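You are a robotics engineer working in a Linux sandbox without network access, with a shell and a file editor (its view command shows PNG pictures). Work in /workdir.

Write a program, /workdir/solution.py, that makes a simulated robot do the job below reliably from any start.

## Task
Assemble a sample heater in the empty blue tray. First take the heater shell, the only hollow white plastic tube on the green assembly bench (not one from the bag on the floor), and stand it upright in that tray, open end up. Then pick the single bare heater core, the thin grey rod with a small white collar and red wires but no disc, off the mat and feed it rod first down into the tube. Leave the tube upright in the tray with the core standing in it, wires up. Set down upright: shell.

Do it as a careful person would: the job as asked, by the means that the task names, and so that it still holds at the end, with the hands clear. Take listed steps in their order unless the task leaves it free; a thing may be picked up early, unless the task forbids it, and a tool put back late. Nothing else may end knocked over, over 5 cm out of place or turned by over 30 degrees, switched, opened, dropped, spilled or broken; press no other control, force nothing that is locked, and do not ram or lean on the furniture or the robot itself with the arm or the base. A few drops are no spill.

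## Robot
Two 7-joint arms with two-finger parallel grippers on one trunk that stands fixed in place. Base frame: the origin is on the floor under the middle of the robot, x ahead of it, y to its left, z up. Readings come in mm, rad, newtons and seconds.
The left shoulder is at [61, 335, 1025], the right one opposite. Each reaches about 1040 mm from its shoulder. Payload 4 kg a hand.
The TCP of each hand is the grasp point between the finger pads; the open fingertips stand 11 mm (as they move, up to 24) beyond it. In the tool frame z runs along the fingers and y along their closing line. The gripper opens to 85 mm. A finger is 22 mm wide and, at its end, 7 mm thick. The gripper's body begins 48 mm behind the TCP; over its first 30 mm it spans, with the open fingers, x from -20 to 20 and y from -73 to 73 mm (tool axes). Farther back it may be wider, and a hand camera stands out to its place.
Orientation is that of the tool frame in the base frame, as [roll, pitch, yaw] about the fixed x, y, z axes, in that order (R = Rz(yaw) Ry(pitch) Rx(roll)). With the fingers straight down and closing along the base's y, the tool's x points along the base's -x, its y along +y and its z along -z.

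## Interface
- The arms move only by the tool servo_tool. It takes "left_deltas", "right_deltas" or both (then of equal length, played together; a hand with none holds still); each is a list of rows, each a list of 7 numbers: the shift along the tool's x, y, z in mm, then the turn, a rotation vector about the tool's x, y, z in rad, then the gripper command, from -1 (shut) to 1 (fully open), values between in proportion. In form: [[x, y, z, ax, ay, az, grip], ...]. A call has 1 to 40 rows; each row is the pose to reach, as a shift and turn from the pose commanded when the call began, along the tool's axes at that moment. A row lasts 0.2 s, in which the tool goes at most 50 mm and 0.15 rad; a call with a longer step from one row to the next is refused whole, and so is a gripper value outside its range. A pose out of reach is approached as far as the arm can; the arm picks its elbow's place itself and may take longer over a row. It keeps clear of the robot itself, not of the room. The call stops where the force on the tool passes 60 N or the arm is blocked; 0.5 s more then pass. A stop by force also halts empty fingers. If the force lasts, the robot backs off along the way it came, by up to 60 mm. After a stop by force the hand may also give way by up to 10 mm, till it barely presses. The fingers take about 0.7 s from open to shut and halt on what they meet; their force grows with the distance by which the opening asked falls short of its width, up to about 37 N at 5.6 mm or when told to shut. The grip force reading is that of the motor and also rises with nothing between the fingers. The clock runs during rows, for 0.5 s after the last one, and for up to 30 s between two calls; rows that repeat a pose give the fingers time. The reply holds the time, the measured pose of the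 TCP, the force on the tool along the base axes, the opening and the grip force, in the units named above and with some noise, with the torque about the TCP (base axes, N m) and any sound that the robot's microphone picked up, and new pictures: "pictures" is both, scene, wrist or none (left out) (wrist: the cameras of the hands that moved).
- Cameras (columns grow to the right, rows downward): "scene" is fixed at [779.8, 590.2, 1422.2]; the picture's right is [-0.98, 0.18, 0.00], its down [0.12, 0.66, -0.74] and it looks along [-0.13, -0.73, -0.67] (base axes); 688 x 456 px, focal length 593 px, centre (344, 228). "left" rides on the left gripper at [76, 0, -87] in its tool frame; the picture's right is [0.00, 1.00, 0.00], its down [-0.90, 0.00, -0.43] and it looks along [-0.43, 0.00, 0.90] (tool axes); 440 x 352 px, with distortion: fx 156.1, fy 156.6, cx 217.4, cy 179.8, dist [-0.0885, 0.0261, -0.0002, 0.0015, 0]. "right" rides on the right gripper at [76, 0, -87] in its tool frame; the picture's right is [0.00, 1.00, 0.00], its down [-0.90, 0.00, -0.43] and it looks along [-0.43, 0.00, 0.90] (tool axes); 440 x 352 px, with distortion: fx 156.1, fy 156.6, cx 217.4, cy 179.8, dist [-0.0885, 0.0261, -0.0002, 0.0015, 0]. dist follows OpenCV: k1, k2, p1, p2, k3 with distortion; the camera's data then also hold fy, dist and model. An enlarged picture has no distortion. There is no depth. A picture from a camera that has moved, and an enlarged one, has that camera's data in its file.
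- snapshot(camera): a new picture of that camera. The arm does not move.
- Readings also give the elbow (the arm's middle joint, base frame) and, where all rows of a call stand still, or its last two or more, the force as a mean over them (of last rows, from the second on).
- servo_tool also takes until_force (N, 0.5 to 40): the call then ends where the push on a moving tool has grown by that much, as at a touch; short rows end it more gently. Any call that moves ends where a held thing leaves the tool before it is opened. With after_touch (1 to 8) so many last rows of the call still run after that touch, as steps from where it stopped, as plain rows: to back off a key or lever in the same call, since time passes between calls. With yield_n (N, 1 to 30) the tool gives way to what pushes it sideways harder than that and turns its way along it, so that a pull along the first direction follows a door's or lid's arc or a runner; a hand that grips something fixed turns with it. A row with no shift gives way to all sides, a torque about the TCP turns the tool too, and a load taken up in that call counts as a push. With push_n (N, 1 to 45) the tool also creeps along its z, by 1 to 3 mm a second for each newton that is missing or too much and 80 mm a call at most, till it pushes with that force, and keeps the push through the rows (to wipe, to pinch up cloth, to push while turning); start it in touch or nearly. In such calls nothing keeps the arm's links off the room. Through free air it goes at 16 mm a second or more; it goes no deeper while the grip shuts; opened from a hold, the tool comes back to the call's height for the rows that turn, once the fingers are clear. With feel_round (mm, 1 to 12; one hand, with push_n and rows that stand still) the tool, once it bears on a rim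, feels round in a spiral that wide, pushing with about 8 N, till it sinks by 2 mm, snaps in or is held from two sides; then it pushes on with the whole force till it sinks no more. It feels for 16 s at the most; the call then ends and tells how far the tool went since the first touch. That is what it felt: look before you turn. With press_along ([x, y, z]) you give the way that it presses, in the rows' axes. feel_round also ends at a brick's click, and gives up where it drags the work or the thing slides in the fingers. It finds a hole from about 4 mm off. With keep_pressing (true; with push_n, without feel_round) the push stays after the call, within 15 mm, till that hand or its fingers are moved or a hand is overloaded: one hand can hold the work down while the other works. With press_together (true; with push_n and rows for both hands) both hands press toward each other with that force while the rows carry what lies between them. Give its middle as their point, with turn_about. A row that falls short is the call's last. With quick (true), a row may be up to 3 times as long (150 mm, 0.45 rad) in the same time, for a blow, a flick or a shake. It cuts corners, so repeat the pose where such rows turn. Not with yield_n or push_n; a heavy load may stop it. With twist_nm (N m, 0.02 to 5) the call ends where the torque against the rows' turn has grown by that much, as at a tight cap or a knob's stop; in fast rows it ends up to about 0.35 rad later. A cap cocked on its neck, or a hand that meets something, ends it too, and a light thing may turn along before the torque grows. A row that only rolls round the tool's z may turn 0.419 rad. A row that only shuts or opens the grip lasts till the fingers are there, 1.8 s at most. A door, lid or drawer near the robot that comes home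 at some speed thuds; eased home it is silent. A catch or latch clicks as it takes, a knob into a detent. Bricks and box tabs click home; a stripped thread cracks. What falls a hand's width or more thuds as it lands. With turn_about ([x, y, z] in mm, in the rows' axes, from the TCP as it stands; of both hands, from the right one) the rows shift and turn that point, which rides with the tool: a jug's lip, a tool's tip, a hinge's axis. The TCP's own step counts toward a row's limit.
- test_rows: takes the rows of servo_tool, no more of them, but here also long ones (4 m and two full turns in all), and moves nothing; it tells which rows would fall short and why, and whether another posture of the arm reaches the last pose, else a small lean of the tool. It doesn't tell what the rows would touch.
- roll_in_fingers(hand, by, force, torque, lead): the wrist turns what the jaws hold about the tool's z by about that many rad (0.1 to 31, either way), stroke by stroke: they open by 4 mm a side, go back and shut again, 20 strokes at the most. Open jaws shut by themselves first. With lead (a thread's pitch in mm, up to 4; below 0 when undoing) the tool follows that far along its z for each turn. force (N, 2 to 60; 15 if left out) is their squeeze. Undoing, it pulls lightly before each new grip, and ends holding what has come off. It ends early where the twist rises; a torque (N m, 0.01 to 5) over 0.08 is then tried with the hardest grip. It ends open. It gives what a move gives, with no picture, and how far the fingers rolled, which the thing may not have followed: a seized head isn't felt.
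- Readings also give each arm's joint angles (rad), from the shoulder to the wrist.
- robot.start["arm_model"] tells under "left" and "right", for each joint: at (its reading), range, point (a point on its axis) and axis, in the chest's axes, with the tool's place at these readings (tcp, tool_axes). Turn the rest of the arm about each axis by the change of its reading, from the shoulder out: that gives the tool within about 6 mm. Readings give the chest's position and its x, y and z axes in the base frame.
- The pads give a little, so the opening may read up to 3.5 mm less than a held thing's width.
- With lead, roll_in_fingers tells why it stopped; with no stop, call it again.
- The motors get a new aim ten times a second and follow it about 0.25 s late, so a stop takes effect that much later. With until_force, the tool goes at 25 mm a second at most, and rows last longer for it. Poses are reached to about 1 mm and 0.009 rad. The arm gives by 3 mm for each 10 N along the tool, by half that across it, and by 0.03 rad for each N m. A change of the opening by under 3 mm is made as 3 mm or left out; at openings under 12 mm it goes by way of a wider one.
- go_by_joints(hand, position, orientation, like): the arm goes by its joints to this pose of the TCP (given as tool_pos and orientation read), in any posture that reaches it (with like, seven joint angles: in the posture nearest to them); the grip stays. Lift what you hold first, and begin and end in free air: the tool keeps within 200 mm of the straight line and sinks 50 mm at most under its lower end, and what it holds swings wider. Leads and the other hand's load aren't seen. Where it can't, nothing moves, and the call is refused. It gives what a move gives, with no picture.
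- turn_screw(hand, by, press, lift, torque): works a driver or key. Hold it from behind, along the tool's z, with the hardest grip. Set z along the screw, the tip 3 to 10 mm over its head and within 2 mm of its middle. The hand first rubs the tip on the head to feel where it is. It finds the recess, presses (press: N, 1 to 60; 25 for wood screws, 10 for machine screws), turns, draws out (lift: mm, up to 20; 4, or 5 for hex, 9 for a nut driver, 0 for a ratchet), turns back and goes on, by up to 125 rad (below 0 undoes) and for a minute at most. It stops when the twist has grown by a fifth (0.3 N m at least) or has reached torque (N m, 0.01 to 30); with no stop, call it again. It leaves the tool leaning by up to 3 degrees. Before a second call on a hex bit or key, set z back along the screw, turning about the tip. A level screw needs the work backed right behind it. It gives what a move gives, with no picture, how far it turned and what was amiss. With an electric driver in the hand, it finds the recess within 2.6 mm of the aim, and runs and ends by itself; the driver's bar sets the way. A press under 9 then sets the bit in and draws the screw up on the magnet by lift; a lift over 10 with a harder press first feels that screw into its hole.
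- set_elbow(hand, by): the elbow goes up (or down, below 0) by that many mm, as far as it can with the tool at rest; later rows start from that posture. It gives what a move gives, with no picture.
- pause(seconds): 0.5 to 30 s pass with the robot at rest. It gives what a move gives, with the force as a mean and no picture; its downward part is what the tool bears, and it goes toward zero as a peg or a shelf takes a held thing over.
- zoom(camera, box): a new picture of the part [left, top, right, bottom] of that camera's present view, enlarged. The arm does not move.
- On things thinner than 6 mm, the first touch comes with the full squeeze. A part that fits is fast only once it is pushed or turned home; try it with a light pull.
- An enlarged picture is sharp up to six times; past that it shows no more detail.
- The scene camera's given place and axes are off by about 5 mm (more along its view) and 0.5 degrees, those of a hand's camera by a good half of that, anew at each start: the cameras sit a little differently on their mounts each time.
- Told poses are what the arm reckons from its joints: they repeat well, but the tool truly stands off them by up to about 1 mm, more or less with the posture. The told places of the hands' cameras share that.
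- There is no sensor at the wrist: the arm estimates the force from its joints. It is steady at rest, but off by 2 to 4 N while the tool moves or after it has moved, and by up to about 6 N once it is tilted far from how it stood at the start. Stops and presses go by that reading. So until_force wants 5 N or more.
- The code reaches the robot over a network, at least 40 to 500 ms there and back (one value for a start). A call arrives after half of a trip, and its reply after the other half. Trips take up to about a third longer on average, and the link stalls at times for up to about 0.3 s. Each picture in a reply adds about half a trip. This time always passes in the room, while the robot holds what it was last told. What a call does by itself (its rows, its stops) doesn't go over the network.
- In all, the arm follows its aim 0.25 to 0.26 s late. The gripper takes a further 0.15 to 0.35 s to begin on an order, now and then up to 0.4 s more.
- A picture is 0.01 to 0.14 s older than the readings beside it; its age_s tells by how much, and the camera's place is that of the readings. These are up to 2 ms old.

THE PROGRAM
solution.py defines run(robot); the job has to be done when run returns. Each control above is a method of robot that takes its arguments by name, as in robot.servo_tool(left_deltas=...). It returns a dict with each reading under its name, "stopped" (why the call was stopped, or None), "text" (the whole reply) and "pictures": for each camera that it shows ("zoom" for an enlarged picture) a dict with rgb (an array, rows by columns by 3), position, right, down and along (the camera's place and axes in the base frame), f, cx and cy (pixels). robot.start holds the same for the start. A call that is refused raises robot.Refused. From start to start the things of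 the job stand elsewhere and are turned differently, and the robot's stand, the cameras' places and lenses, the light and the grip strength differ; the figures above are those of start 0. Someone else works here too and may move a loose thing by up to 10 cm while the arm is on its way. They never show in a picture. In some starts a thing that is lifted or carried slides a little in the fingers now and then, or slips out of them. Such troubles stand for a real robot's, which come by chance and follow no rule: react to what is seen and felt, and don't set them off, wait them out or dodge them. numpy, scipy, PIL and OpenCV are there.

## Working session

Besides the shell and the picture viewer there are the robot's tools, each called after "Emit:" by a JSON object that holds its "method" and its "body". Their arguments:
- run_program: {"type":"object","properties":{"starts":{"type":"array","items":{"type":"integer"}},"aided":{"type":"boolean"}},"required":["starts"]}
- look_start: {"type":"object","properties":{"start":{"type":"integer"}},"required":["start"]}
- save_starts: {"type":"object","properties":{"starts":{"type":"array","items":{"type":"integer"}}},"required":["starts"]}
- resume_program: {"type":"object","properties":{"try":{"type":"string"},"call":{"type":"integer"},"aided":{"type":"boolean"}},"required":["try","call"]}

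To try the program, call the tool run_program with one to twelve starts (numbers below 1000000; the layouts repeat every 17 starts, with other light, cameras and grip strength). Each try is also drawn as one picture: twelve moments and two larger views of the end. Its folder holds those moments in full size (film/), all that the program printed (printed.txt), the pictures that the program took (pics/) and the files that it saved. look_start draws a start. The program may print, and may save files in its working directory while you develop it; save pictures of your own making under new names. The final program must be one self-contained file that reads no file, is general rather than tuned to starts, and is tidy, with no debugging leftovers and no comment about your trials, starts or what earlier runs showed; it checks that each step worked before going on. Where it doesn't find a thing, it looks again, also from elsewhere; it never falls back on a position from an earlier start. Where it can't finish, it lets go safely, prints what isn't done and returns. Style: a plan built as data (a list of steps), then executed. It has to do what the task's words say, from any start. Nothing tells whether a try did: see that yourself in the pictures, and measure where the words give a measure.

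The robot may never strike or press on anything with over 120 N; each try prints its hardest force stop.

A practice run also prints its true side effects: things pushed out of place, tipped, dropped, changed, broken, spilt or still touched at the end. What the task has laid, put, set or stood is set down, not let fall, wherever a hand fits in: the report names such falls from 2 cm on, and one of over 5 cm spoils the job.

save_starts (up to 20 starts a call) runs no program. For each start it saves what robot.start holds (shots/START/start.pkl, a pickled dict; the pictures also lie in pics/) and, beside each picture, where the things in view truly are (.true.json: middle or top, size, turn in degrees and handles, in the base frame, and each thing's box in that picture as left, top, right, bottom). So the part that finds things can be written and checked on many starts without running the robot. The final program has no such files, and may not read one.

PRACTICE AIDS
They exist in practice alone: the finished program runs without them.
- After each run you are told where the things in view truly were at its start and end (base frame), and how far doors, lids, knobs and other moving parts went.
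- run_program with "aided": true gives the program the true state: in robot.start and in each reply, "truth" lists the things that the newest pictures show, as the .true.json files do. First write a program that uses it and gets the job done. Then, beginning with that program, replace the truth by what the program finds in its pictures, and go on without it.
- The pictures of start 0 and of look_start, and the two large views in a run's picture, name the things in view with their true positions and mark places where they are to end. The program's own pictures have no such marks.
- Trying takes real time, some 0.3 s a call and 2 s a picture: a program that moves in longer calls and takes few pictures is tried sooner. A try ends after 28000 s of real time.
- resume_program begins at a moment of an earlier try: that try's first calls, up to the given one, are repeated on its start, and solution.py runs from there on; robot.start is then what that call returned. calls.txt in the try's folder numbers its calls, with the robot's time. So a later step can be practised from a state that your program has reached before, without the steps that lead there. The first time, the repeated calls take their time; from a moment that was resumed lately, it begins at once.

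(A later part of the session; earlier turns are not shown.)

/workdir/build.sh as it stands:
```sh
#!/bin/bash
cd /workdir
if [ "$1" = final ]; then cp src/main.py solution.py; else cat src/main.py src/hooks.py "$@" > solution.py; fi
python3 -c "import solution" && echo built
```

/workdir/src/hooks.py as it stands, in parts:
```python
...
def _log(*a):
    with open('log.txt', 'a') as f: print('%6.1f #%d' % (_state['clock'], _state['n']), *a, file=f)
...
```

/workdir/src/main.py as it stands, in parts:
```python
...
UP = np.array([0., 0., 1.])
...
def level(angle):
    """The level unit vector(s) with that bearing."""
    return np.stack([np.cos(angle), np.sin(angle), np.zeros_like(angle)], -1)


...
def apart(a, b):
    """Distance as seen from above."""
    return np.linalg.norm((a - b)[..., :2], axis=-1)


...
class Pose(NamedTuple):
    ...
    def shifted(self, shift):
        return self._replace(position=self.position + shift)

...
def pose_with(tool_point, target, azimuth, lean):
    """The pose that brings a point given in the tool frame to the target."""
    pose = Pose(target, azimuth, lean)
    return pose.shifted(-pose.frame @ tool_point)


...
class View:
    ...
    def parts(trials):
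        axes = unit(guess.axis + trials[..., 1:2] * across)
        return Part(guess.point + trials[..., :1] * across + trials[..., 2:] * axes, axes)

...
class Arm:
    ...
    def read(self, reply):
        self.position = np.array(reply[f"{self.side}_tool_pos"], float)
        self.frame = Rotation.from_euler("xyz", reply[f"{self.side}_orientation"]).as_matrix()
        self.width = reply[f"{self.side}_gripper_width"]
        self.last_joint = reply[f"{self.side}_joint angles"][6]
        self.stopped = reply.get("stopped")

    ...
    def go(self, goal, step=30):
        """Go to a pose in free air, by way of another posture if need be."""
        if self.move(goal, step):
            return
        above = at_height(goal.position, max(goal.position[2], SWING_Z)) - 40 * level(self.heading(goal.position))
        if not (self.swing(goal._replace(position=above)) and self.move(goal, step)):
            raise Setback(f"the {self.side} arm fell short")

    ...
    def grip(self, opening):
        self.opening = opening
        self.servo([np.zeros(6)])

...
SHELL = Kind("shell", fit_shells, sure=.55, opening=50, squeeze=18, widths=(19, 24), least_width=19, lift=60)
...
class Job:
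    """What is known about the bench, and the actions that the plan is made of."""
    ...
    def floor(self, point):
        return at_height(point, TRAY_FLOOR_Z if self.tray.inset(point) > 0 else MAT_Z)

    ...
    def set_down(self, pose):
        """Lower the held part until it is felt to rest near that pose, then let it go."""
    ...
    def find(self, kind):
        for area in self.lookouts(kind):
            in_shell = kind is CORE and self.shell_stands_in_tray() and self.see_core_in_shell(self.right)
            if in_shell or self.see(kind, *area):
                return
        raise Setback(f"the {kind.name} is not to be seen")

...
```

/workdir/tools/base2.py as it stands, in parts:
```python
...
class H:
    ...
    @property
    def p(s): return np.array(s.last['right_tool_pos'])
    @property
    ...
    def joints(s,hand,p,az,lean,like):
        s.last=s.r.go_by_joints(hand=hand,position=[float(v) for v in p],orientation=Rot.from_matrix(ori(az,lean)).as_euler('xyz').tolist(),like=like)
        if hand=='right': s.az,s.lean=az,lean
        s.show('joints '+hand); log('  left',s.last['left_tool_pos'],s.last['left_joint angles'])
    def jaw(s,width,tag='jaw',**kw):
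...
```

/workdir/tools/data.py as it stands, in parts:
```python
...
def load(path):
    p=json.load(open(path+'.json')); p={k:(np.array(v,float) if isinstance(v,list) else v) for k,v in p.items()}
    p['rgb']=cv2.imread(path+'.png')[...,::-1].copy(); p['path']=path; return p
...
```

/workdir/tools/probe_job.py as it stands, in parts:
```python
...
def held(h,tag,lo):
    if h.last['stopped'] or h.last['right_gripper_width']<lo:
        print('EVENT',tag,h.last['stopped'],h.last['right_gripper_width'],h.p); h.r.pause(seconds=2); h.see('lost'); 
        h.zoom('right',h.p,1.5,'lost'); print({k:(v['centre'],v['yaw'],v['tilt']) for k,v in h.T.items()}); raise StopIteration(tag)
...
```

Emit:
{"method": "run_program", "body": {"starts": [202,211,212,213,214,215]}}

```text
start 202: the program ran to its end; ended at 104 s after 64 calls; force stops 0; side effects: none; picture: runs/012_start202/film.png
truly, at the start (base frame, mm): plastic shell middle [909.0, -126.0, 775.0], turned -146.0 degrees; spare tray middle [670.0, 87.0, 768.0], turned -89.0 degrees; wired heater core middle [670.0, -138.0, 753.0], turned 0.0 degrees; first shell bore top [909.0, -126.0, 752.0], turned -146.0 degrees; crumpled empty polythene bag middle [688.0, -577.0, 768.0]; finished heater unit middle [897.0, -334.0, 757.0], turned 0.0 degrees
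truly, at the end (base frame, mm): plastic shell middle [667.0, 88.0, 778.0], turned -125.0 degrees; spare tray middle [670.0, 87.0, 768.0], turned -89.0 degrees; wired heater core middle [663.0, 84.0, 792.0], turned 127.0 degrees; first shell bore top [667.0, 88.0, 755.0], turned -125.0 degrees; finished heater unit middle [897.0, -334.0, 757.0], turned 0.0 degrees; sleeve tub lid middle [950.0, -1.0, 798.0], turned -90.0 degrees; sleeve tub middle [950.0, -1.0, 775.0], turned -90.0 degrees
truly, parts that move: bottom right small parts cabinet drawer slides from 0 (shut) to 125 (open) mm: 0 at the start, 0 to 0 on the way, 0 at the end; bottom third small parts cabinet drawer slides from 0 (shut) to 125 (open) mm: 0 at the start, 0 to 0 on the way, 0 at the end; middle second small parts cabinet drawer slides from 0 (shut) to 125 (open) mm: 0 at the start, 0 to 0 on the way, 0 at the end; bottom second small parts cabinet drawer slides from 0 (shut) to 125 (open) mm: 0 at the start, 0 to 0 on the way, 0 at the end
Done: the shell stands in the tray with the core in it.

start 211: the program ran to its end; ended at 96 s after 62 calls; force stops 0; side effects: none; picture: runs/012_start211/film.png
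truly, at the start (base frame, mm): plastic shell middle [877.0, -239.0, 775.0], turned 19.0 degrees; spare tray middle [757.0, 6.0, 768.0], turned 91.0 degrees; wired heater core middle [720.0, -188.0, 753.0], turned 0.0 degrees; first shell bore top [877.0, -239.0, 752.0], turned 19.0 degrees
truly, at the end (base frame, mm): plastic shell middle [754.0, 5.0, 778.0], turned 38.0 degrees; spare tray middle [757.0, 6.0, 768.0], turned 91.0 degrees; wired heater core middle [749.0, 4.0, 792.0], turned 94.0 degrees; first shell bore top [754.0, 5.0, 755.0], turned 38.0 degrees
truly, parts that move: middle right small parts cabinet drawer slides from 0 (shut) to 125 (open) mm: 0 at the start, 0 to 0 on the way, 0 at the end; bottom third small parts cabinet drawer slides from 0 (shut) to 125 (open) mm: 0 at the start, 0 to 0 on the way, 0 at the end; bottom second small parts cabinet drawer slides from 0 (shut) to 125 (open) mm: 0 at the start, 0 to 0 on the way, 0 at the end
Done: the shell stands in the tray with the core in it.

start 212: the program ran to its end; ended at 102 s after 61 calls; force stops 0; side effects: none; picture: runs/012_start212/film.png
truly, at the start (base frame, mm): plastic shell middle [915.0, -195.0, 775.0], turned 126.0 degrees; spare tray middle [729.0, 84.0, 768.0], turned 67.0 degrees; wired heater core middle [720.0, -188.0, 753.0], turned 0.0 degrees; first shell bore top [915.0, -195.0, 752.0], turned 126.0 degrees
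truly, at the end (base frame, mm): plastic shell middle [724.0, 85.0, 778.0], turned 141.0 degrees; spare tray middle [729.0, 84.0, 768.0], turned 67.0 degrees; wired heater core middle [719.0, 87.0, 792.0], turned 69.0 degrees; first shell bore top [724.0, 85.0, 755.0], turned 141.0 degrees
truly, parts that move: middle right small parts cabinet drawer slides from 0 (shut) to 125 (open) mm: 0 at the start, 0 to 0 on the way, 0 at the end; bottom right small parts cabinet drawer slides from 0 (shut) to 125 (open) mm: 0 at the start, 0 to 0 on the way, 0 at the end; bottom left small parts cabinet drawer slides from 0 (shut) to 125 (open) mm: 0 at the start, 0 to 0 on the way, 0 at the end; middle left small parts cabinet drawer slides from 0 (shut) to 125 (open) mm: 0 at the start, 0 to 0 on the way, 0 at the end
Done: the shell stands in the tray with the core in it.

start 213: the program ran to its end; ended at 97 s after 56 calls; force stops 0; side effects: none; picture: runs/012_start213/film.png
truly, at the start (base frame, mm): plastic shell middle [901.0, -124.0, 775.0], turned -63.0 degrees; spare tray middle [760.0, 130.0, 768.0], turned -90.0 degrees; wired heater core middle [720.0, -138.0, 753.0], turned 0.0 degrees; first shell bore top [901.0, -124.0, 752.0], turned -63.0 degrees
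truly, at the end (base frame, mm): plastic shell middle [759.0, 135.0, 778.0], turned -42.0 degrees; spare tray middle [760.0, 130.0, 768.0], turned -90.0 degrees; wired heater core middle [755.0, 136.0, 792.0], turned 154.0 degrees; first shell bore top [759.0, 135.0, 755.0], turned -42.0 degrees
truly, parts that move: middle right small parts cabinet drawer slides from 0 (shut) to 125 (open) mm: 0 at the start, 0 to 0 on the way, 0 at the end; bottom right small parts cabinet drawer slides from 0 (shut) to 125 (open) mm: 0 at the start, 0 to 0 on the way, 0 at the end; middle third small parts cabinet drawer slides from 0 (shut) to 125 (open) mm: 0 at the start, 0 to 0 on the way, 0 at the end; bottom third small parts cabinet drawer slides from 0 (shut) to 125 (open) mm: 0 at the start, 0 to 0 on the way, 0 at the end; top right small parts cabinet drawer slides from 0 (shut) to 125 (open) mm: 0 at the start, 0 to 0 on the way, 0 at the end; bottom second small parts cabinet drawer slides from 0 (shut) to 125 (open) mm: 0 at the start, 0 to 0 on the way, 0 at the end
Done: the shell stands in the tray with the core in it.

start 214: the program ran to its end; ended at 92 s after 56 calls; force stops 0; side effects: none; picture: runs/012_start214/film.png
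truly, at the start (base frame, mm): plastic shell middle [879.0, -184.0, 775.0], turned 169.0 degrees; spare tray middle [810.0, 80.0, 768.0], turned -90.0 degrees; wired heater core middle [770.0, -188.0, 753.0], turned 0.0 degrees; first shell bore top [879.0, -184.0, 752.0], turned 169.0 degrees
truly, at the end (base frame, mm): plastic shell middle [807.0, 80.0, 778.0], turned 179.0 degrees; spare tray middle [810.0, 80.0, 768.0], turned -90.0 degrees; wired heater core middle [803.0, 84.0, 792.0], turned 125.0 degrees; first shell bore top [807.0, 80.0, 755.0], turned 179.0 degrees
truly, parts that move: bottom right small parts cabinet drawer slides from 0 (shut) to 125 (open) mm: 0 at the start, 0 to 0 on the way, 0 at the end; bottom third small parts cabinet drawer slides from 0 (shut) to 125 (open) mm: 0 at the start, 0 to 0 on the way, 0 at the end
Done: the shell stands in the tray with the core in it.

start 215: the program ran to its end; ended at 111 s after 59 calls; force stops 0; side effects: none; picture: runs/012_start215/film.png
truly, at the start (base frame, mm): plastic shell middle [861.0, -185.0, 775.0], turned -141.0 degrees; spare tray middle [657.0, 63.0, 768.0], turned -17.0 degrees; wired heater core middle [670.0, -188.0, 753.0], turned 0.0 degrees; first shell bore top [861.0, -185.0, 752.0], turned -141.0 degrees
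truly, at the end (base frame, mm): plastic shell middle [655.0, 61.0, 778.0], turned -118.0 degrees; spare tray middle [657.0, 63.0, 768.0], turned -17.0 degrees; wired heater core middle [652.0, 57.0, 792.0], turned 134.0 degrees; first shell bore top [655.0, 61.0, 755.0], turned -118.0 degrees; sleeve tub lid middle [950.0, -51.0, 798.0], turned -90.0 degrees; sleeve tub middle [950.0, -51.0, 775.0], turned -90.0 degrees; finished heater unit middle [897.0, -384.0, 757.0], turned 0.0 degrees
truly, parts that move: bottom right small parts cabinet drawer slides from 0 (shut) to 125 (open) mm: 0 at the start, 0 to 0 on the way, 0 at the end; middle third small parts cabinet drawer slides from 0 (shut) to 125 (open) mm: 0 at the start, 0 to 0 on the way, 0 at the end; bottom third small parts cabinet drawer slides from 0 (shut) to 125 (open) mm: 0 at the start, 0 to 0 on the way, 0 at the end; middle second small parts cabinet drawer slides from 0 (shut) to 125 (open) mm: 0 at the start, 0 to 0 on the way, 0 at the end; bottom second small parts cabinet drawer slides from 0 (shut) to 125 (open) mm: 0 at the start, 0 to 0 on the way, 0 at the end; top second small parts cabinet drawer slides from 0 (shut) to 125 (open) mm: 0 at the start, 0 to 0 on the way, 0 at the end; bottom left small parts cabinet drawer slides from 0 (shut) to 125 (open) mm: 0 at the start, 0 to 0 on the way, 0 at the end; middle left small parts cabinet drawer slides from 0 (shut) to 125 (open) mm: 0 at the start, 0 to 0 on the way, 0 at the end
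Done: the shell stands in the tray with the core in it.
```

View /workdir/runs/012_start215/film.png

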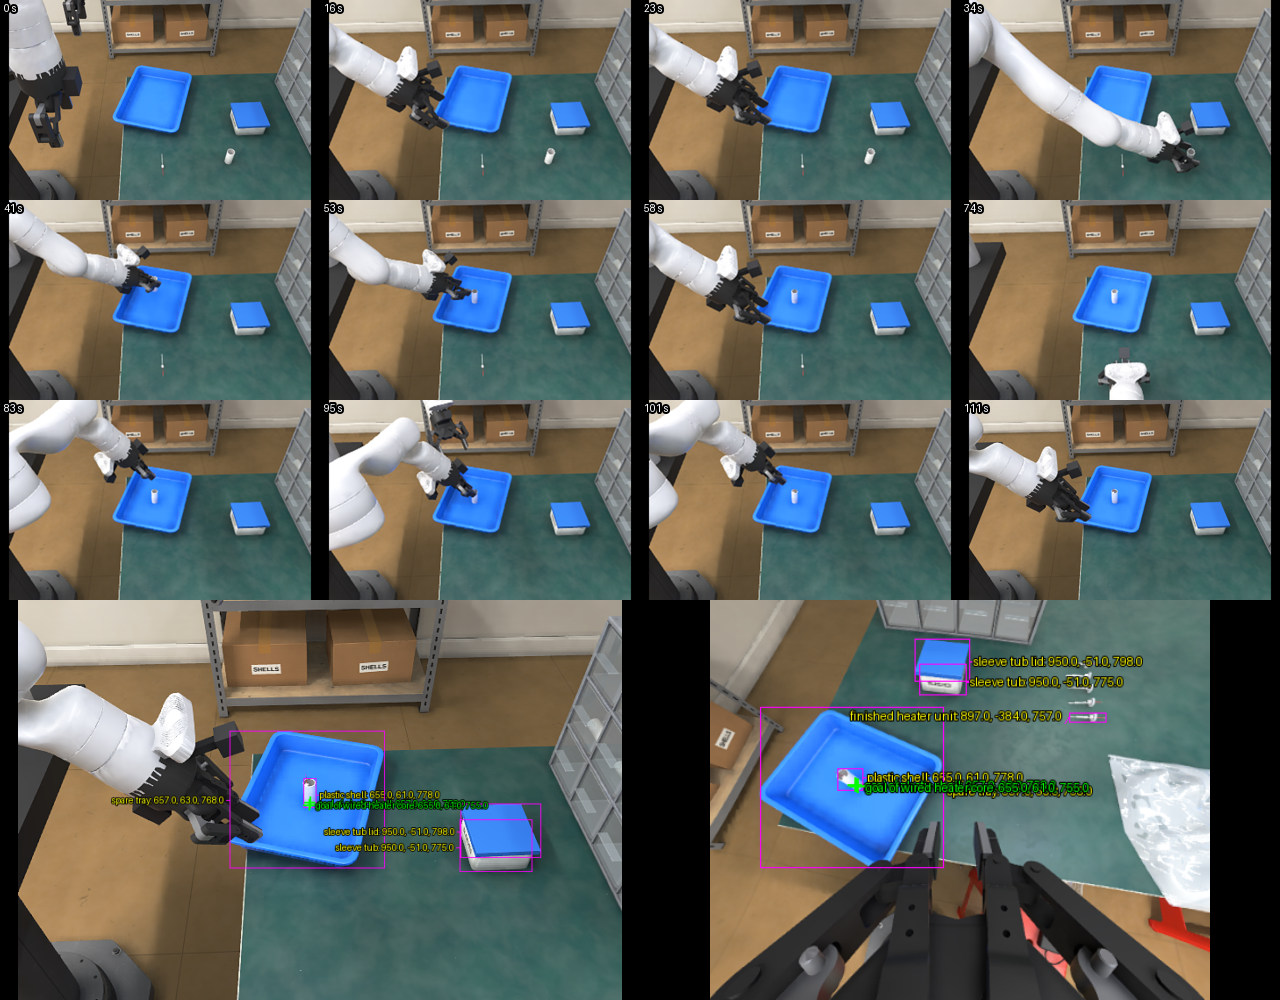

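```bash
cd /workdir && grep -v "openness\|fit_lying_shell\|zoom" runs/012_start215/log.txt | cut -c1-170; cat runs/012_start215/printed.txt
```

```text
   0.0 #0 > BRING BOTH HANDS TO WHERE THEY SEE THE BENCH ()
   6.3 #1   go_by left 0 [539.7, 359.6, 999.9] F [0.4, -0.7, -0.4] w 85.1 q [-1.37  1.1  -1.64  1.88  0.66  0.73  0.6 ]  
  15.9 #2   go_by right 0 [570.1, -150.6, 949.9] F [-0.3, 0.6, 1.7] w 85.1 q [ 0.77  0.35  0.43  2.1   0.26  0.05 -0.49]  
  17.6 #3   servo right 1 [570.2, -150.5, 950.0] F [-0.3, 0.5, 1.7] w 50.6 q [ 0.77  0.35  0.43  2.1   0.26  0.05 -0.49]  
  17.6 #4     fit_pads (view [ 570.2 -150.5  950. ] arr(3, 3) 50.60) -> ([-0.8   0.59  3.29] 0.69) cpu 0.2
  17.6 #4 > FIND THE EMPTY BLUE TRAY ()
  17.6 #5     free_mat (view) -> arr(181, 3) cpu 0.0
  17.6 #5     fit_box ((view) box(None 0) [820. -90. 750.] 300.00) -> (box([942. -54. 803.] -0) 1.00) cpu 0.8
  17.6 #7     fit_box ((view view) box(None 0) [820. -90. 750.] 300.00) -> (box([657.  61. 786.] 73) 0.99) cpu 1.3
  17.6 #7 > FIND THE SHELL ( shell)
  17.6 #8     fit_standing_shell (view [820. -90. 750.] 100.00) -> (P([ 861.5 -186.7  775. ] [-0. -0. -1.]) 0.92) cpu 0.3
  17.6 #9     fit_standing_shell (view [ 861.51 -186.74  750.  ] 20.00) -> (P([ 861.6 -186.7  775. ] [-0. -0. -1.]) 0.94) cpu 0.1
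  17.6 #9 > PICK THE SHELL UP ( shell)
  17.6 #9 > take ( shell)
  17.6 #9     choose_grasp ( shell P([ 861.6 -186.7  775. ] [-0. -0. -1.])) -> (pose([ 854.  -188.1  793.2] 10 52) 50 True) cpu 0.1
  27.4 #10   servo right 10 [808.0, -196.7, 859.7] F [-1.8, 2.2, 2.0] w 50.6 q [ 0.29  0.87  0.2   1.6   0.46 -0.25 -0.56]  
  28.6 #11   servo right 1 [807.6, -196.1, 851.1] F [-1.9, 1.5, 1.6] w 50.6 q [ 0.31  0.89  0.23  1.61  0.43 -0.29 -0.55]  
  28.6 #12     fit_standing_shell (view [ 861.55 -186.74  750.  ] 20.00) -> (P([ 862.6 -185.2  775. ] [-0. -0. -1.]) 0.93) cpu 0.1
  28.6 #12     choose_grasp ( shell P([ 862.6 -185.2  775. ] [-0. -0. -1.])) -> (pose([ 855.  -186.6  793.2] 11 52) 50 True) cpu 0.1
  30.9 #13   servo right 3 [854.5, -187.4, 817.8] F [-2.0, 1.5, 1.1] w 50.6 q [ 0.25  1.02  0.15  1.41  0.47 -0.2  -0.56]  
  30.9 #14     fit_standing_shell (view [ 862.61 -185.24  750.  ] 8) -> (P([ 861.8 -185.1  775. ] [-0. -0. -1.]) 0.67) cpu 0.0
  30.9 #14     still_there ( shell) -> True cpu 0.1
  33.8 #15   servo right 7 [855.2, -187.0, 792.7] F [-1.1, 1.9, 3.4] w 50.6 q [ 0.27  1.06  0.18  1.4   0.44 -0.24 -0.55]  
  35.7 #16   servo right 1 [855.2, -186.9, 793.0] F [-1.1, 1.9, 3.4] w 20.8 q [ 0.27  1.06  0.18  1.4   0.44 -0.24 -0.55]  
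  37.4 #17   servo right 4 [854.3, -186.5, 853.3] F [-2.5, 0.6, 1.8] w 20.8 q [ 0.24  0.95  0.11  1.41  0.48 -0.13 -0.54]  
  37.4 #17 > STAND THE SHELL UPRIGHT IN THE TRAY ()
  40.6 #18   servo right 12 [649.6, 56.2, 854.6] F [-0.8, 1.9, -0.5] w 20.8 q [ 0.73  0.81  0.25  1.81  0.33 -0.4  -0.43]  
  40.6 #20     fit_box ((view view) box(None 0) [656.61  61.37 786.  ] 120) -> (box([657.  63. 786.] 74) 0.73) cpu 0.9
  40.6 #20 > set_down ( pose([650.3  57.2 796. ] 34 51))
  43.9 #21   servo right 2 [650.3, 58.2, 817.8] F [0.1, 1.7, 1.7] w 20.8 q [ 0.76  0.89  0.27  1.8   0.3  -0.46 -0.44]  
  47.8 #22   servo right 18 [650.4, 57.7, 796.6] F [-1.1, 1.3, 1.9] w 20.8 q [ 0.76  0.94  0.28  1.8   0.28 -0.51 -0.42] stopped in row 15 (right hand): the force on the 
  47.8 #22 > release ()
  49.3 #23   servo right 1 [650.4, 57.7, 796.4] F [-1.0, 1.4, 1.5] w 34.9 q [ 0.76  0.94  0.28  1.8   0.28 -0.51 -0.42]  
  50.7 #24   servo right 1 [650.4, 57.7, 796.6] F [-1.1, 1.3, 1.5] w 49.6 q [ 0.76  0.94  0.28  1.8   0.28 -0.51 -0.42]  
  52.6 #25   servo right 5 [611.9, 31.2, 853.5] F [-0.6, 2.6, 0.0] w 49.6 q [ 0.77  0.76  0.28  1.97  0.3  -0.49 -0.4 ]  
  52.6 #26     fit_standing_shell (view [656.61  61.37 753.  ] 20.00) -> (P([656.4  61.6 778. ] [-0. -0. -1.]) 0.94) cpu 0.1
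  52.6 #26 > FIND THE BARE CORE ( core)
  56.0 #27   servo right 9 [569.6, -149.5, 950.9] F [-2.4, 1.9, 0.8] w 49.6 q [ 0.78  0.34  0.44  2.09  0.18  0.06 -0.42]  
  56.0 #28     fit_standing_shell (view [656.35  61.62 753.  ] 20.00) -> (P([658.4  63.1 778. ] [-0. -0. -1.]) 0.95) cpu 0.1
  56.0 #28     fit_upright_core (view P([658.4  63.1 800. ] [-0. -0. -1.]) [ 0.93 -0.37  0.  ]) -> (P([658.2  63.2 793.7] [ 0.11 -0.05 -0.99]) 0.04) cpu 0.1
  56.0 #29     fit_lying_cores (view [820. -90. 750.] 100.00) -> ((P([921.2 -48.1 753. ] [ 0. -1.  0.]) 0.25) (P([921.2 -55.  753. ] [ 0.01 -1.    0.  ]) 0.25) (P([921.3 
  56.0 #30     fit_lying_cores (view [820. 110. 750.] 100.00) -> ((P([715.1 176.9 753. ] [ 0.96 -0.29  0.  ]) 0.30) (P([717.1 176.3 753. ] [ 0.96 -0.29  0.  ]) 0.30) (P([
  56.0 #31     fit_lying_cores (view [1020.  -90.  750.] 100.00) -> ((P([1111.1 -200.1  753. ] [0.02 1.   0.  ]) 0.33) (P([1113.  -100.9  753. ] [0.02 1.   0.  ]) 0.33) (
  56.0 #32     fit_lying_cores (view [620. -90. 750.] 100.00) -> ((P([ 669.5 -196.1  753. ] [0.01 1.   0.  ]) 0.82) (P([ 551.  -141.4  753. ] [0.01 1.   0.  ]) 0.31) (P([
  56.0 #33     fit_lying_cores (view [ 669.54 -196.05  750.  ] 20.00) -> ((P([ 669.6 -196.4  753. ] [0.01 1.   0.  ]) 0.90) (P([ 670.3 -177.7  753. ] [-0.01 -1.    0.  ])
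  56.0 #33 > PICK THE CORE UP ( core)
  56.0 #33 > take ( core)
  56.0 #33     choose_grasp ( core P([ 669.6 -196.4  753. ] [0.01 1.   0.  ])) -> (pose([ 669.6 -210.   773.1] 90 55) 26.00 True) cpu 0.2
  66.5 #34   servo right 12 [668.5, -259.8, 860.1] F [-2.5, 2.4, 0.0] w 25.9 q [-0.71  1.62 -1.66  1.05  0.73  1.33  1.33]  
  67.9 #35   servo right 2 [669.6, -259.8, 827.3] F [-1.0, 1.6, 0.8] w 25.9 q [-0.71  1.65 -1.63  1.04  0.75  1.3   1.36]  
  67.9 #36     fit_lying_cores (view [ 669.65 -196.37  750.  ] 20.00) -> ((P([ 669.5 -196.5  753. ] [0. 1. 0.]) 0.92) (P([ 671.  -226.7  753. ] [ 0.09 -1.    0.  ]) 0.23)
  67.9 #36     choose_grasp ( core P([ 669.5 -196.5  753. ] [0. 1. 0.])) -> (pose([ 669.5 -210.1  773.1] 90 55) 26.00 True) cpu 0.2
  70.5 #37   servo right 3 [669.5, -210.2, 797.9] F [-1.0, 0.0, 0.3] w 25.9 q [-0.66  1.7  -1.61  1.1   0.79  1.2   1.32]  
  70.5 #38     fit_lying_cores (view [ 669.55 -196.52  750.  ] 8) -> ((P([ 669.4 -196.4  753. ] [0. 1. 0.]) 0.89) (P([ 668.8 -177.1  753. ] [-0. -1.  0.]) 0.24) (P([ 695.
  70.5 #38     still_there ( core) -> True cpu 0.3
  73.6 #39   servo right 7 [670.1, -209.5, 773.8] F [-2.1, 1.8, 0.2] w 25.9 q [-0.65  1.74 -1.6   1.07  0.79  1.2   1.37]  
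  75.3 #40   servo right 1 [670.1, -209.5, 773.8] F [-2.0, 1.9, 0.2] w 6.1 q [-0.65  1.74 -1.6   1.07  0.79  1.2   1.36]  
  77.4 #41   servo right 6 [669.4, -210.1, 873.5] F [-1.3, 1.0, -1.2] w 5.8 q [-0.66  1.59 -1.66  1.11  0.74  1.25  1.24]  
  77.4 #41 > FEED THE CORE INTO THE SHELL ()
  77.4 #41 > aim_core ()
  82.8 #42   servo right 22 [637.8, 52.8, 889.7] F [-1.7, 1.1, 1.4] w 5.8 q [ 0.03  1.17 -1.35  1.51  1.72  1.11  1.94]  
  82.8 #43     fit_standing_shell (view [656.35  61.62 753.  ] 20.00) -> (P([658.5  60.6 778. ] [-0. -0. -1.]) 0.94) cpu 0.0
  85.9 #44   servo left 8 [585.6, 214.0, 862.7] F [-0.6, -0.6, 0.9] w 85.1 q [-0.98  1.35 -1.34  1.89  0.85  0.4   0.69]  
  87.0 #45   servo right 1 [639.4, 51.8, 880.6] F [-1.9, 1.8, 0.5] w 5.8 q [ 0.02  1.18 -1.34  1.52  1.74  1.09  1.93]  
  87.0 #46     fit_standing_shell (view [658.51  60.62 753.  ] 20) -> (P([651.2  62.3 778. ] [-0. -0. -1.]) 0.68) cpu 0.0
  87.0 #46     fit_upright_core (view P([658.2  60.7 867.7] [ 0.  0. -1.]) [-0.9  -0.43  0.  ]) -> (P([661.5  62.2 867.7] [-0.01 -0.   -1.  ]) 0.56) cpu 0.3
  87.0 #46     measure_core ( P([658.5  60.6 778. ] [-0. -0. -1.])) -> 3.38 cpu 0.3
  89.0 #47   servo right 1 [636.4, 50.8, 881.2] F [-0.6, 1.8, -0.2] w 5.8 q [ 0.02  1.18 -1.33  1.54  1.75  1.09  1.92]  
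  89.0 #48     fit_standing_shell (view [658.51  60.62 753.  ] 20) -> (P([651.2  62.2 778. ] [-0. -0. -1.]) 0.68) cpu 0.1
  89.0 #48     fit_upright_core (view P([658.5  61.4 868.5] [-0. -0. -1.]) [-0.9  -0.44  0.  ]) -> (P([658.5  61.5 867.7] [-0. -0. -1.]) 0.69) cpu 0.4
  89.0 #48     measure_core ( P([658.5  60.6 778. ] [-0. -0. -1.])) -> 0.85 cpu 0.4
  92.4 #49   servo right 8 [635.8, 50.1, 824.6] F [-1.5, 0.5, 1.5] w 5.8 q [ 0.02  1.25 -1.26  1.59  1.87  1.04  1.8 ]  
  92.4 #49 > release ()
  93.9 #50   servo right 1 [636.2, 49.9, 825.0] F [-1.5, 0.6, 1.5] w 19.8 q [ 0.02  1.25 -1.26  1.58  1.87  1.04  1.81]  
  95.3 #51   servo right 1 [636.2, 49.9, 825.0] F [-1.6, 0.6, 1.5] w 25.9 q [ 0.02  1.25 -1.26  1.58  1.87  1.04  1.81]  
  97.4 #52   servo right 6 [604.7, 35.2, 894.6] F [-1.2, 1.7, -1.2] w 25.9 q [-0.02  1.12 -1.36  1.67  1.76  1.12  1.82]  
  97.4 #53     fit_standing_shell (view [658.51  60.62 753.  ] 20.00) -> (P([651.5  62.3 778. ] [-0. -0. -1.]) 0.70) cpu 0.1
  97.4 #53     fit_upright_core (view P([651.5  62.3 800. ] [-0. -0. -1.]) [-0.91 -0.42  0.  ]) -> (P([647.7  60.6 801. ] [ 0.08  0.04 -1.  ]) 0.69) cpu 0.1
  97.4 #53 > TAKE THE HANDS CLEAR AND CHECK THE HEATER ()
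 100.5 #54   servo left 8 [539.5, 361.0, 1000.8] F [-0.5, -1.4, -0.5] w 85.1 q [-1.37  1.1  -1.64  1.87  0.64  0.74  0.62]  
 108.0 #55   servo right 31 [569.3, -149.5, 949.3] F [-1.5, 1.7, 0.7] w 25.9 q [ 0.01  0.39 -0.56  2.07  1.52  0.38 -1.67]  
 108.0 #57     fit_box ((view view) box(None 0) [656.61  63.   786.  ] 120) -> (box([657.  63. 786.] 74) 1.00) cpu 0.9
 108.0 #58     fit_standing_shell (view [658.51  60.62 753.  ] 20.00) -> (P([658.7  62.9 778. ] [-0. -0. -1.]) 0.83) cpu 0.1
 108.0 #59     fit_standing_shell (view [658.72  62.87 753.  ] 20.00) -> (P([658.7  62.9 778. ] [-0. -0. -1.]) 0.84) cpu 0.1
 108.0 #59     fit_upright_core (view P([658.7  62.9 800. ] [-0. -0. -1.]) [ 0.93 -0.38  0.  ]) -> (P([656.7  63.7 793.2] [ 0.04 -0.02 -1.  ]) 0.86) cpu 0.1
Done: the shell stands in the tray with the core in it.
```

```bash
cd /workdir && cat > tools/mkmishap.py <<'EOF'
"""python3 tools/mkmishap.py start:scenario ... -> src/mishap.py (practice only)"""
import sys, pickle, glob
table = {}
for a in sys.argv[1:]:
    s, name = a.split(':')
    st = pickle.load(open(f'shots/{s}/start.pkl', 'rb'))
    table[tuple(round(v) for v in st['left_tool_pos'] + st['right_tool_pos'])] = name
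open('src/mishap.py', 'w').write('\n\n_TABLE = %r\n' % table + open('src/mishap_body.py').read())
EOF
cat > src/mishap_body.py <<'EOF'
_run2 = run
def run(robot):
    key = np.array(list(robot.start['left_tool_pos']) + list(robot.start['right_tool_pos']))
    names = _TABLE[min(_TABLE, key=lambda k: np.abs(key - k).sum())].split('+')
    print('staged:', names)
    rng = np.random.default_rng(int(abs(key).sum() * 10))
    def drop(job):
        arm = job.right; o = arm.opening
        arm.grip(arm.width + 12); arm.grip(o); _log('STAGED DROP')
    def once(name):
        for n in names:
            if n.split('=')[0] == name:
                names.remove(n); return [float(v) for v in n.split('=')[1].split(',')] if '=' in n else True
    carry = Job.carry
    def staged_carry(job, goal, step=30):
        arm = job.right; k = job.held.kind.name; far = apart(arm.position, goal.position) > 60
        if far:
            a = once(k + '_drop')          # share of the way, change of lean
            if a:
                path = list(arm.path(goal, 10)); p = path[int(a[0] * (len(path) - 1))]
                if len(a) > 1: p = p._replace(lean=p.lean + a[1])
                if len(a) > 2: p = p.shifted(a[2] * level(p.azimuth))
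                arm.go(p); drop(job)
        carry(job, goal, step)
    Job.carry = staged_carry
    line_up = Job.line_up
    def staged_line_up(job, kind):
        a = once(kind.name + '_moved')
        if a: job.parts[kind] = job.parts[kind]._replace(point=job.parts[kind].point + [a[0], a[1], 0]); _log('STAGED MOVE')
        a = once(kind.name + '_turn')     # take it and lay it down with that bearing at that place
        if a:
            job.take(kind); kind_, in_hand, origin, grasp, height = job.held
            place = job.floor(origin + [a[1], a[2], 0]) if len(a) > 1 else origin
            pose = pose_with(in_hand.point, place + height * UP, np.radians(a[0]), grasp.pose.lean)
            job.carry(pose.shifted(kind.lift * UP)); job.set_down(pose); _log('STAGED TURN')
            job.parts[kind] = job.parts[kind]._replace(point=place + height * UP); job.find(kind)
        return line_up(job, kind)
    Job.line_up = staged_line_up
    aim = Job.aim_core
    def staged_aim(job):
        a = once('tube_moved')
        if a: job.parts[SHELL] = job.parts[SHELL]._replace(point=job.parts[SHELL].point + [a[0], a[1], 0]); job.tray = job.tray._replace(centre=job.tray.centre + [a[0], a[1], 0]); _log('STAGED MOVE')
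        return aim(job)
    Job.aim_core = staged_aim
    take = Job.take
    def staged_take(job, kind):
        take(job, kind)
        a = once('tray_moved')
        if a: job.tray = job.tray._replace(centre=job.tray.centre + [a[0], a[1], 0]); _log('STAGED MOVE')
    Job.take = staged_take
    _run2(robot)
EOF
ls shots | head -50 | tr '\n' ' '
python3 tools/mkmishap.py 17:shell_drop=0,-0.5 18:shell_drop=1,-0.5 19:shell_drop=0.3,0.35 20:core_drop=0 21:core_drop=0.45 22:core_drop=1,0,-25 23:shell_moved=70,-60+core_moved=-60,70+tray_moved=60,-70+tube_moved=-60,-70 && ./build.sh src/mishap.py
```

```text
0 1 10 11 12 13 14 15 16 17 18 19 2 20 21 22 23 24 25 26 27 28 29 3 30 31 32 33 4 44 45 5 6 61 7 8 9 built
```

Emit:
{"method": "run_program", "body": {"starts": [17,18,19,20,21,22,23], "aided": true}}

```text
start 17: the program ran to its end; ended at 152 s after 104 calls; force stops 0; side effects: none; picture: runs/013_start17/film.png
truly, at the start (base frame, mm): plastic shell middle [934.0, -101.0, 775.0], turned 174.0 degrees; spare tray middle [760.0, 130.0, 768.0], turned -90.0 degrees; wired heater core middle [720.0, -138.0, 753.0], turned 0.0 degrees; first shell bore top [934.0, -101.0, 752.0], turned 174.0 degrees
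truly, at the end (base frame, mm): plastic shell middle [750.0, 132.0, 778.0], turned 178.0 degrees; spare tray middle [760.0, 130.0, 768.0], turned -90.0 degrees; wired heater core middle [745.0, 131.0, 792.0], turned 106.0 degrees; first shell bore top [750.0, 132.0, 755.0], turned 178.0 degrees
truly, parts that move: middle right small parts cabinet drawer slides from 0 (shut) to 125 (open) mm: 0 at the start, 0 to 0 on the way, 0 at the end; bottom right small parts cabinet drawer slides from 0 (shut) to 125 (open) mm: 0 at the start, 0 to 0 on the way, 0 at the end; bottom second small parts cabinet drawer slides from 0 (shut) to 125 (open) mm: 0 at the start, 0 to 0 on the way, 0 at the end; middle left small parts cabinet drawer slides from 0 (shut) to 125 (open) mm: 0 at the start, 0 to 0 on the way, 0 at the end; bottom left small parts cabinet drawer slides from 0 (shut) to 125 (open) mm: 0 at the start, 0 to 0 on the way, 0 at the end
staged: ['shell_drop=0,-0.5']
Could not stand the shell upright in the tray: the right arm fell short.
Could not feed the core into the shell: the core does not show in the shell.
Done: the shell stands in the tray with the core in it.

start 18: the program ran to its end; ended at 208 s after 95 calls; force stops 0; side effects: none; picture: runs/013_start18/film.png
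truly, at the start (base frame, mm): plastic shell middle [883.0, 35.0, 775.0], turned -52.0 degrees; spare tray middle [715.0, 179.0, 768.0], turned -91.0 degrees; wired heater core middle [720.0, -88.0, 753.0], turned 0.0 degrees; first shell bore top [883.0, 35.0, 752.0], turned -52.0 degrees
truly, at the end (base frame, mm): plastic shell middle [714.0, 180.0, 778.0], turned -59.0 degrees; spare tray middle [715.0, 179.0, 768.0], turned -91.0 degrees; wired heater core middle [709.0, 180.0, 792.0], turned 164.0 degrees; first shell bore top [714.0, 180.0, 755.0], turned -59.0 degrees; crumpled empty polythene bag middle [739.0, -527.0, 768.0]; finished heater unit middle [947.0, -284.0, 757.0], turned 0.0 degrees
truly, parts that move: bottom third small parts cabinet drawer slides from 0 (shut) to 125 (open) mm: 0 at the start, 0 to 0 on the way, 0 at the end; bottom second small parts cabinet drawer slides from 0 (shut) to 125 (open) mm: 0 at the start, 0 to 0 on the way, 0 at the end; bottom right small parts cabinet drawer slides from 0 (shut) to 125 (open) mm: 0 at the start, 0 to 0 on the way, 0 at the end; bottom left small parts cabinet drawer slides from 0 (shut) to 125 (open) mm: 0 at the start, 0 to 0 on the way, 0 at the end
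staged: ['shell_drop=1,-0.5']
Could not stand the shell upright in the tray: the shell slipped out of the fingers.
Done: the shell stands in the tray with the core in it.

start 19: the program ran to its end; ended at 162 s after 101 calls; force stops 0; side effects: none; picture: runs/013_start19/film.png
truly, at the start (base frame, mm): plastic shell middle [788.0, -67.0, 775.0], turned -92.0 degrees; spare tray middle [683.0, 96.0, 768.0], turned 88.0 degrees; wired heater core middle [670.0, -138.0, 753.0], turned 0.0 degrees; first shell bore top [788.0, -67.0, 752.0], turned -92.0 degrees
truly, at the end (base frame, mm): plastic shell middle [682.0, 99.0, 778.0], turned -136.0 degrees; spare tray middle [683.0, 96.0, 768.0], turned 88.0 degrees; wired heater core middle [677.0, 97.0, 792.0], turned 116.0 degrees; first shell bore top [682.0, 99.0, 755.0], turned -136.0 degrees; finished heater unit middle [897.0, -333.0, 757.0], turned 0.0 degrees; sleeve tub lid middle [950.0, -1.0, 798.0], turned -89.0 degrees; sleeve tub middle [950.0, -1.0, 775.0], turned -89.0 degrees
truly, parts that move: bottom third small parts cabinet drawer slides from 0 (shut) to 125 (open) mm: 0 at the start, 0 to 0 on the way, 0 at the end; bottom right small parts cabinet drawer slides from 0 (shut) to 125 (open) mm: 0 at the start, 0 to 0 on the way, 0 at the end; bottom second small parts cabinet drawer slides from 0 (shut) to 125 (open) mm: 0 at the start, 0 to 0 on the way, 0 at the end; bottom left small parts cabinet drawer slides from 0 (shut) to 125 (open) mm: 0 at the start, 0 to 0 on the way, 0 at the end
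staged: ['shell_drop=0.3,0.35']
Could not stand the shell upright in the tray: the shell slipped out of the fingers.
Done: the shell stands in the tray with the core in it.

start 20: the program ran to its end; ended at 156 s after 92 calls; force stops 0; side effects: none; picture: runs/013_start20/film.png
truly, at the start (base frame, mm): plastic shell middle [925.0, -128.0, 775.0], turned 159.0 degrees; spare tray middle [716.0, 95.0, 768.0], turned -12.0 degrees; wired heater core middle [720.0, -138.0, 753.0], turned 0.0 degrees; first shell bore top [925.0, -128.0, 752.0], turned 159.0 degrees
truly, at the end (base frame, mm): plastic shell middle [714.0, 97.0, 778.0], turned 178.0 degrees; spare tray middle [716.0, 95.0, 768.0], turned -12.0 degrees; wired heater core middle [709.0, 95.0, 792.0], turned 106.0 degrees; first shell bore top [714.0, 97.0, 755.0], turned 178.0 degrees
truly, parts that move: middle right small parts cabinet drawer slides from 0 (shut) to 125 (open) mm: 0 at the start, 0 to 0 on the way, 0 at the end; bottom right small parts cabinet drawer slides from 0 (shut) to 125 (open) mm: 0 at the start, 0 to 0 on the way, 0 at the end; bottom left small parts cabinet drawer slides from 0 (shut) to 125 (open) mm: 0 at the start, 0 to 0 on the way, 0 at the end; middle left small parts cabinet drawer slides from 0 (shut) to 125 (open) mm: 0 at the start, 0 to 0 on the way, 0 at the end
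staged: ['core_drop=0']
Could not feed the core into the shell: the core slipped out of the fingers.
Done: the shell stands in the tray with the core in it.

start 21: the program ran to its end; ended at 185 s after 117 calls; force stops 0; side effects: none; picture: runs/013_start21/film.png
truly, at the start (base frame, mm): plastic shell middle [915.0, -214.0, 775.0], turned 90.0 degrees; spare tray middle [685.0, 82.0, 768.0], turned 170.0 degrees; wired heater core middle [670.0, -188.0, 753.0], turned 0.0 degrees; first shell bore top [915.0, -214.0, 752.0], turned 90.0 degrees
truly, at the end (base frame, mm): plastic shell middle [683.0, 79.0, 778.0], turned 115.0 degrees; spare tray middle [685.0, 82.0, 768.0], turned 170.0 degrees; wired heater core middle [678.0, 79.0, 792.0], turned 169.0 degrees; first shell bore top [683.0, 79.0, 755.0], turned 115.0 degrees; sleeve tub lid middle [950.0, -51.0, 798.0], turned -90.0 degrees; sleeve tub middle [950.0, -51.0, 775.0], turned -90.0 degrees; finished heater unit middle [897.0, -384.0, 757.0], turned 0.0 degrees
truly, parts that move: middle right small parts cabinet drawer slides from 0 (shut) to 125 (open) mm: 0 at the start, 0 to 0 on the way, 0 at the end; bottom right small parts cabinet drawer slides from 0 (shut) to 125 (open) mm: 0 at the start, 0 to 0 on the way, 0 at the end; bottom third small parts cabinet drawer slides from 0 (shut) to 125 (open) mm: 0 at the start, 0 to 0 on the way, 0 at the end; bottom second small parts cabinet drawer slides from 0 (shut) to 125 (open) mm: 0 at the start, 0 to 0 on the way, 0 at the end; middle left small parts cabinet drawer slides from 0 (shut) to 125 (open) mm: 0 at the start, 0 to 0 on the way, 0 at the end; top left small parts cabinet drawer slides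 from 0 (shut) to 125 (open) mm: 0 at the start, 0 to 0 on the way, 0 at the end
staged: ['core_drop=0.45']
Could not feed the core into the shell: the core slipped out of the fingers.
Done: the shell stands in the tray with the core in it.

start 22: the program ran to its end; ended at 188 s after 100 calls; force stops 0; side effects: none; picture: runs/013_start22/film.png
truly, at the start (base frame, mm): plastic shell middle [831.0, -63.0, 775.0], turned 30.0 degrees; spare tray middle [717.0, 113.0, 768.0], turned -81.0 degrees; wired heater core middle [720.0, -138.0, 753.0], turned 0.0 degrees; first shell bore top [831.0, -63.0, 752.0], turned 30.0 degrees
truly, at the end (base frame, mm): plastic shell middle [716.0, 112.0, 778.0], turned 45.0 degrees; spare tray middle [717.0, 113.0, 768.0], turned -81.0 degrees; wired heater core middle [719.0, 108.0, 792.0], turned -135.0 degrees; first shell bore top [716.0, 112.0, 755.0], turned 45.0 degrees
truly, parts that move: bottom right small parts cabinet drawer slides from 0 (shut) to 125 (open) mm: 0 at the start, 0 to 0 on the way, 0 at the end; bottom left small parts cabinet drawer slides from 0 (shut) to 125 (open) mm: 0 at the start, 0 to 0 on the way, 0 at the end; middle left small parts cabinet drawer slides from 0 (shut) to 125 (open) mm: 0 at the start, 0 to 0 on the way, 0 at the end; top left small parts cabinet drawer slides from 0 (shut) to 125 (open) mm: 0 at the start, 0 to 0 on the way, 0 at the end
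staged: ['core_drop=1,0,-25']
Could not feed the core into the shell: the core slipped out of the fingers.
Done: the shell stands in the tray with the core in it.

start 23: the program ran to its end; ended at 115 s after 84 calls; force stops 0; side effects: none; picture: runs/013_start23/film.png
truly, at the start (base frame, mm): plastic shell middle [864.0, -84.0, 775.0], turned 156.0 degrees; spare tray middle [732.0, 168.0, 768.0], turned -100.0 degrees; wired heater core middle [720.0, -88.0, 753.0], turned 0.0 degrees; first shell bore top [864.0, -84.0, 752.0], turned 156.0 degrees
truly, at the end (base frame, mm): plastic shell middle [730.0, 172.0, 778.0], turned 180.0 degrees; spare tray middle [732.0, 168.0, 768.0], turned -100.0 degrees; wired heater core middle [726.0, 172.0, 792.0], turned 175.0 degrees; first shell bore top [730.0, 172.0, 755.0], turned 180.0 degrees; crumpled empty polythene bag middle [739.0, -527.0, 768.0]; finished heater unit middle [947.0, -284.0, 757.0], turned 0.0 degrees
truly, parts that move: bottom right small parts cabinet drawer slides from 0 (shut) to 125 (open) mm: 0 at the start, 0 to 0 on the way, 0 at the end; bottom third small parts cabinet drawer slides from 0 (shut) to 125 (open) mm: 0 at the start, 0 to 0 on the way, 0 at the end
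staged: ['shell_moved=70,-60', 'core_moved=-60,70', 'tray_moved=60,-70', 'tube_moved=-60,-70']
Done: the shell stands in the tray with the core in it.
```

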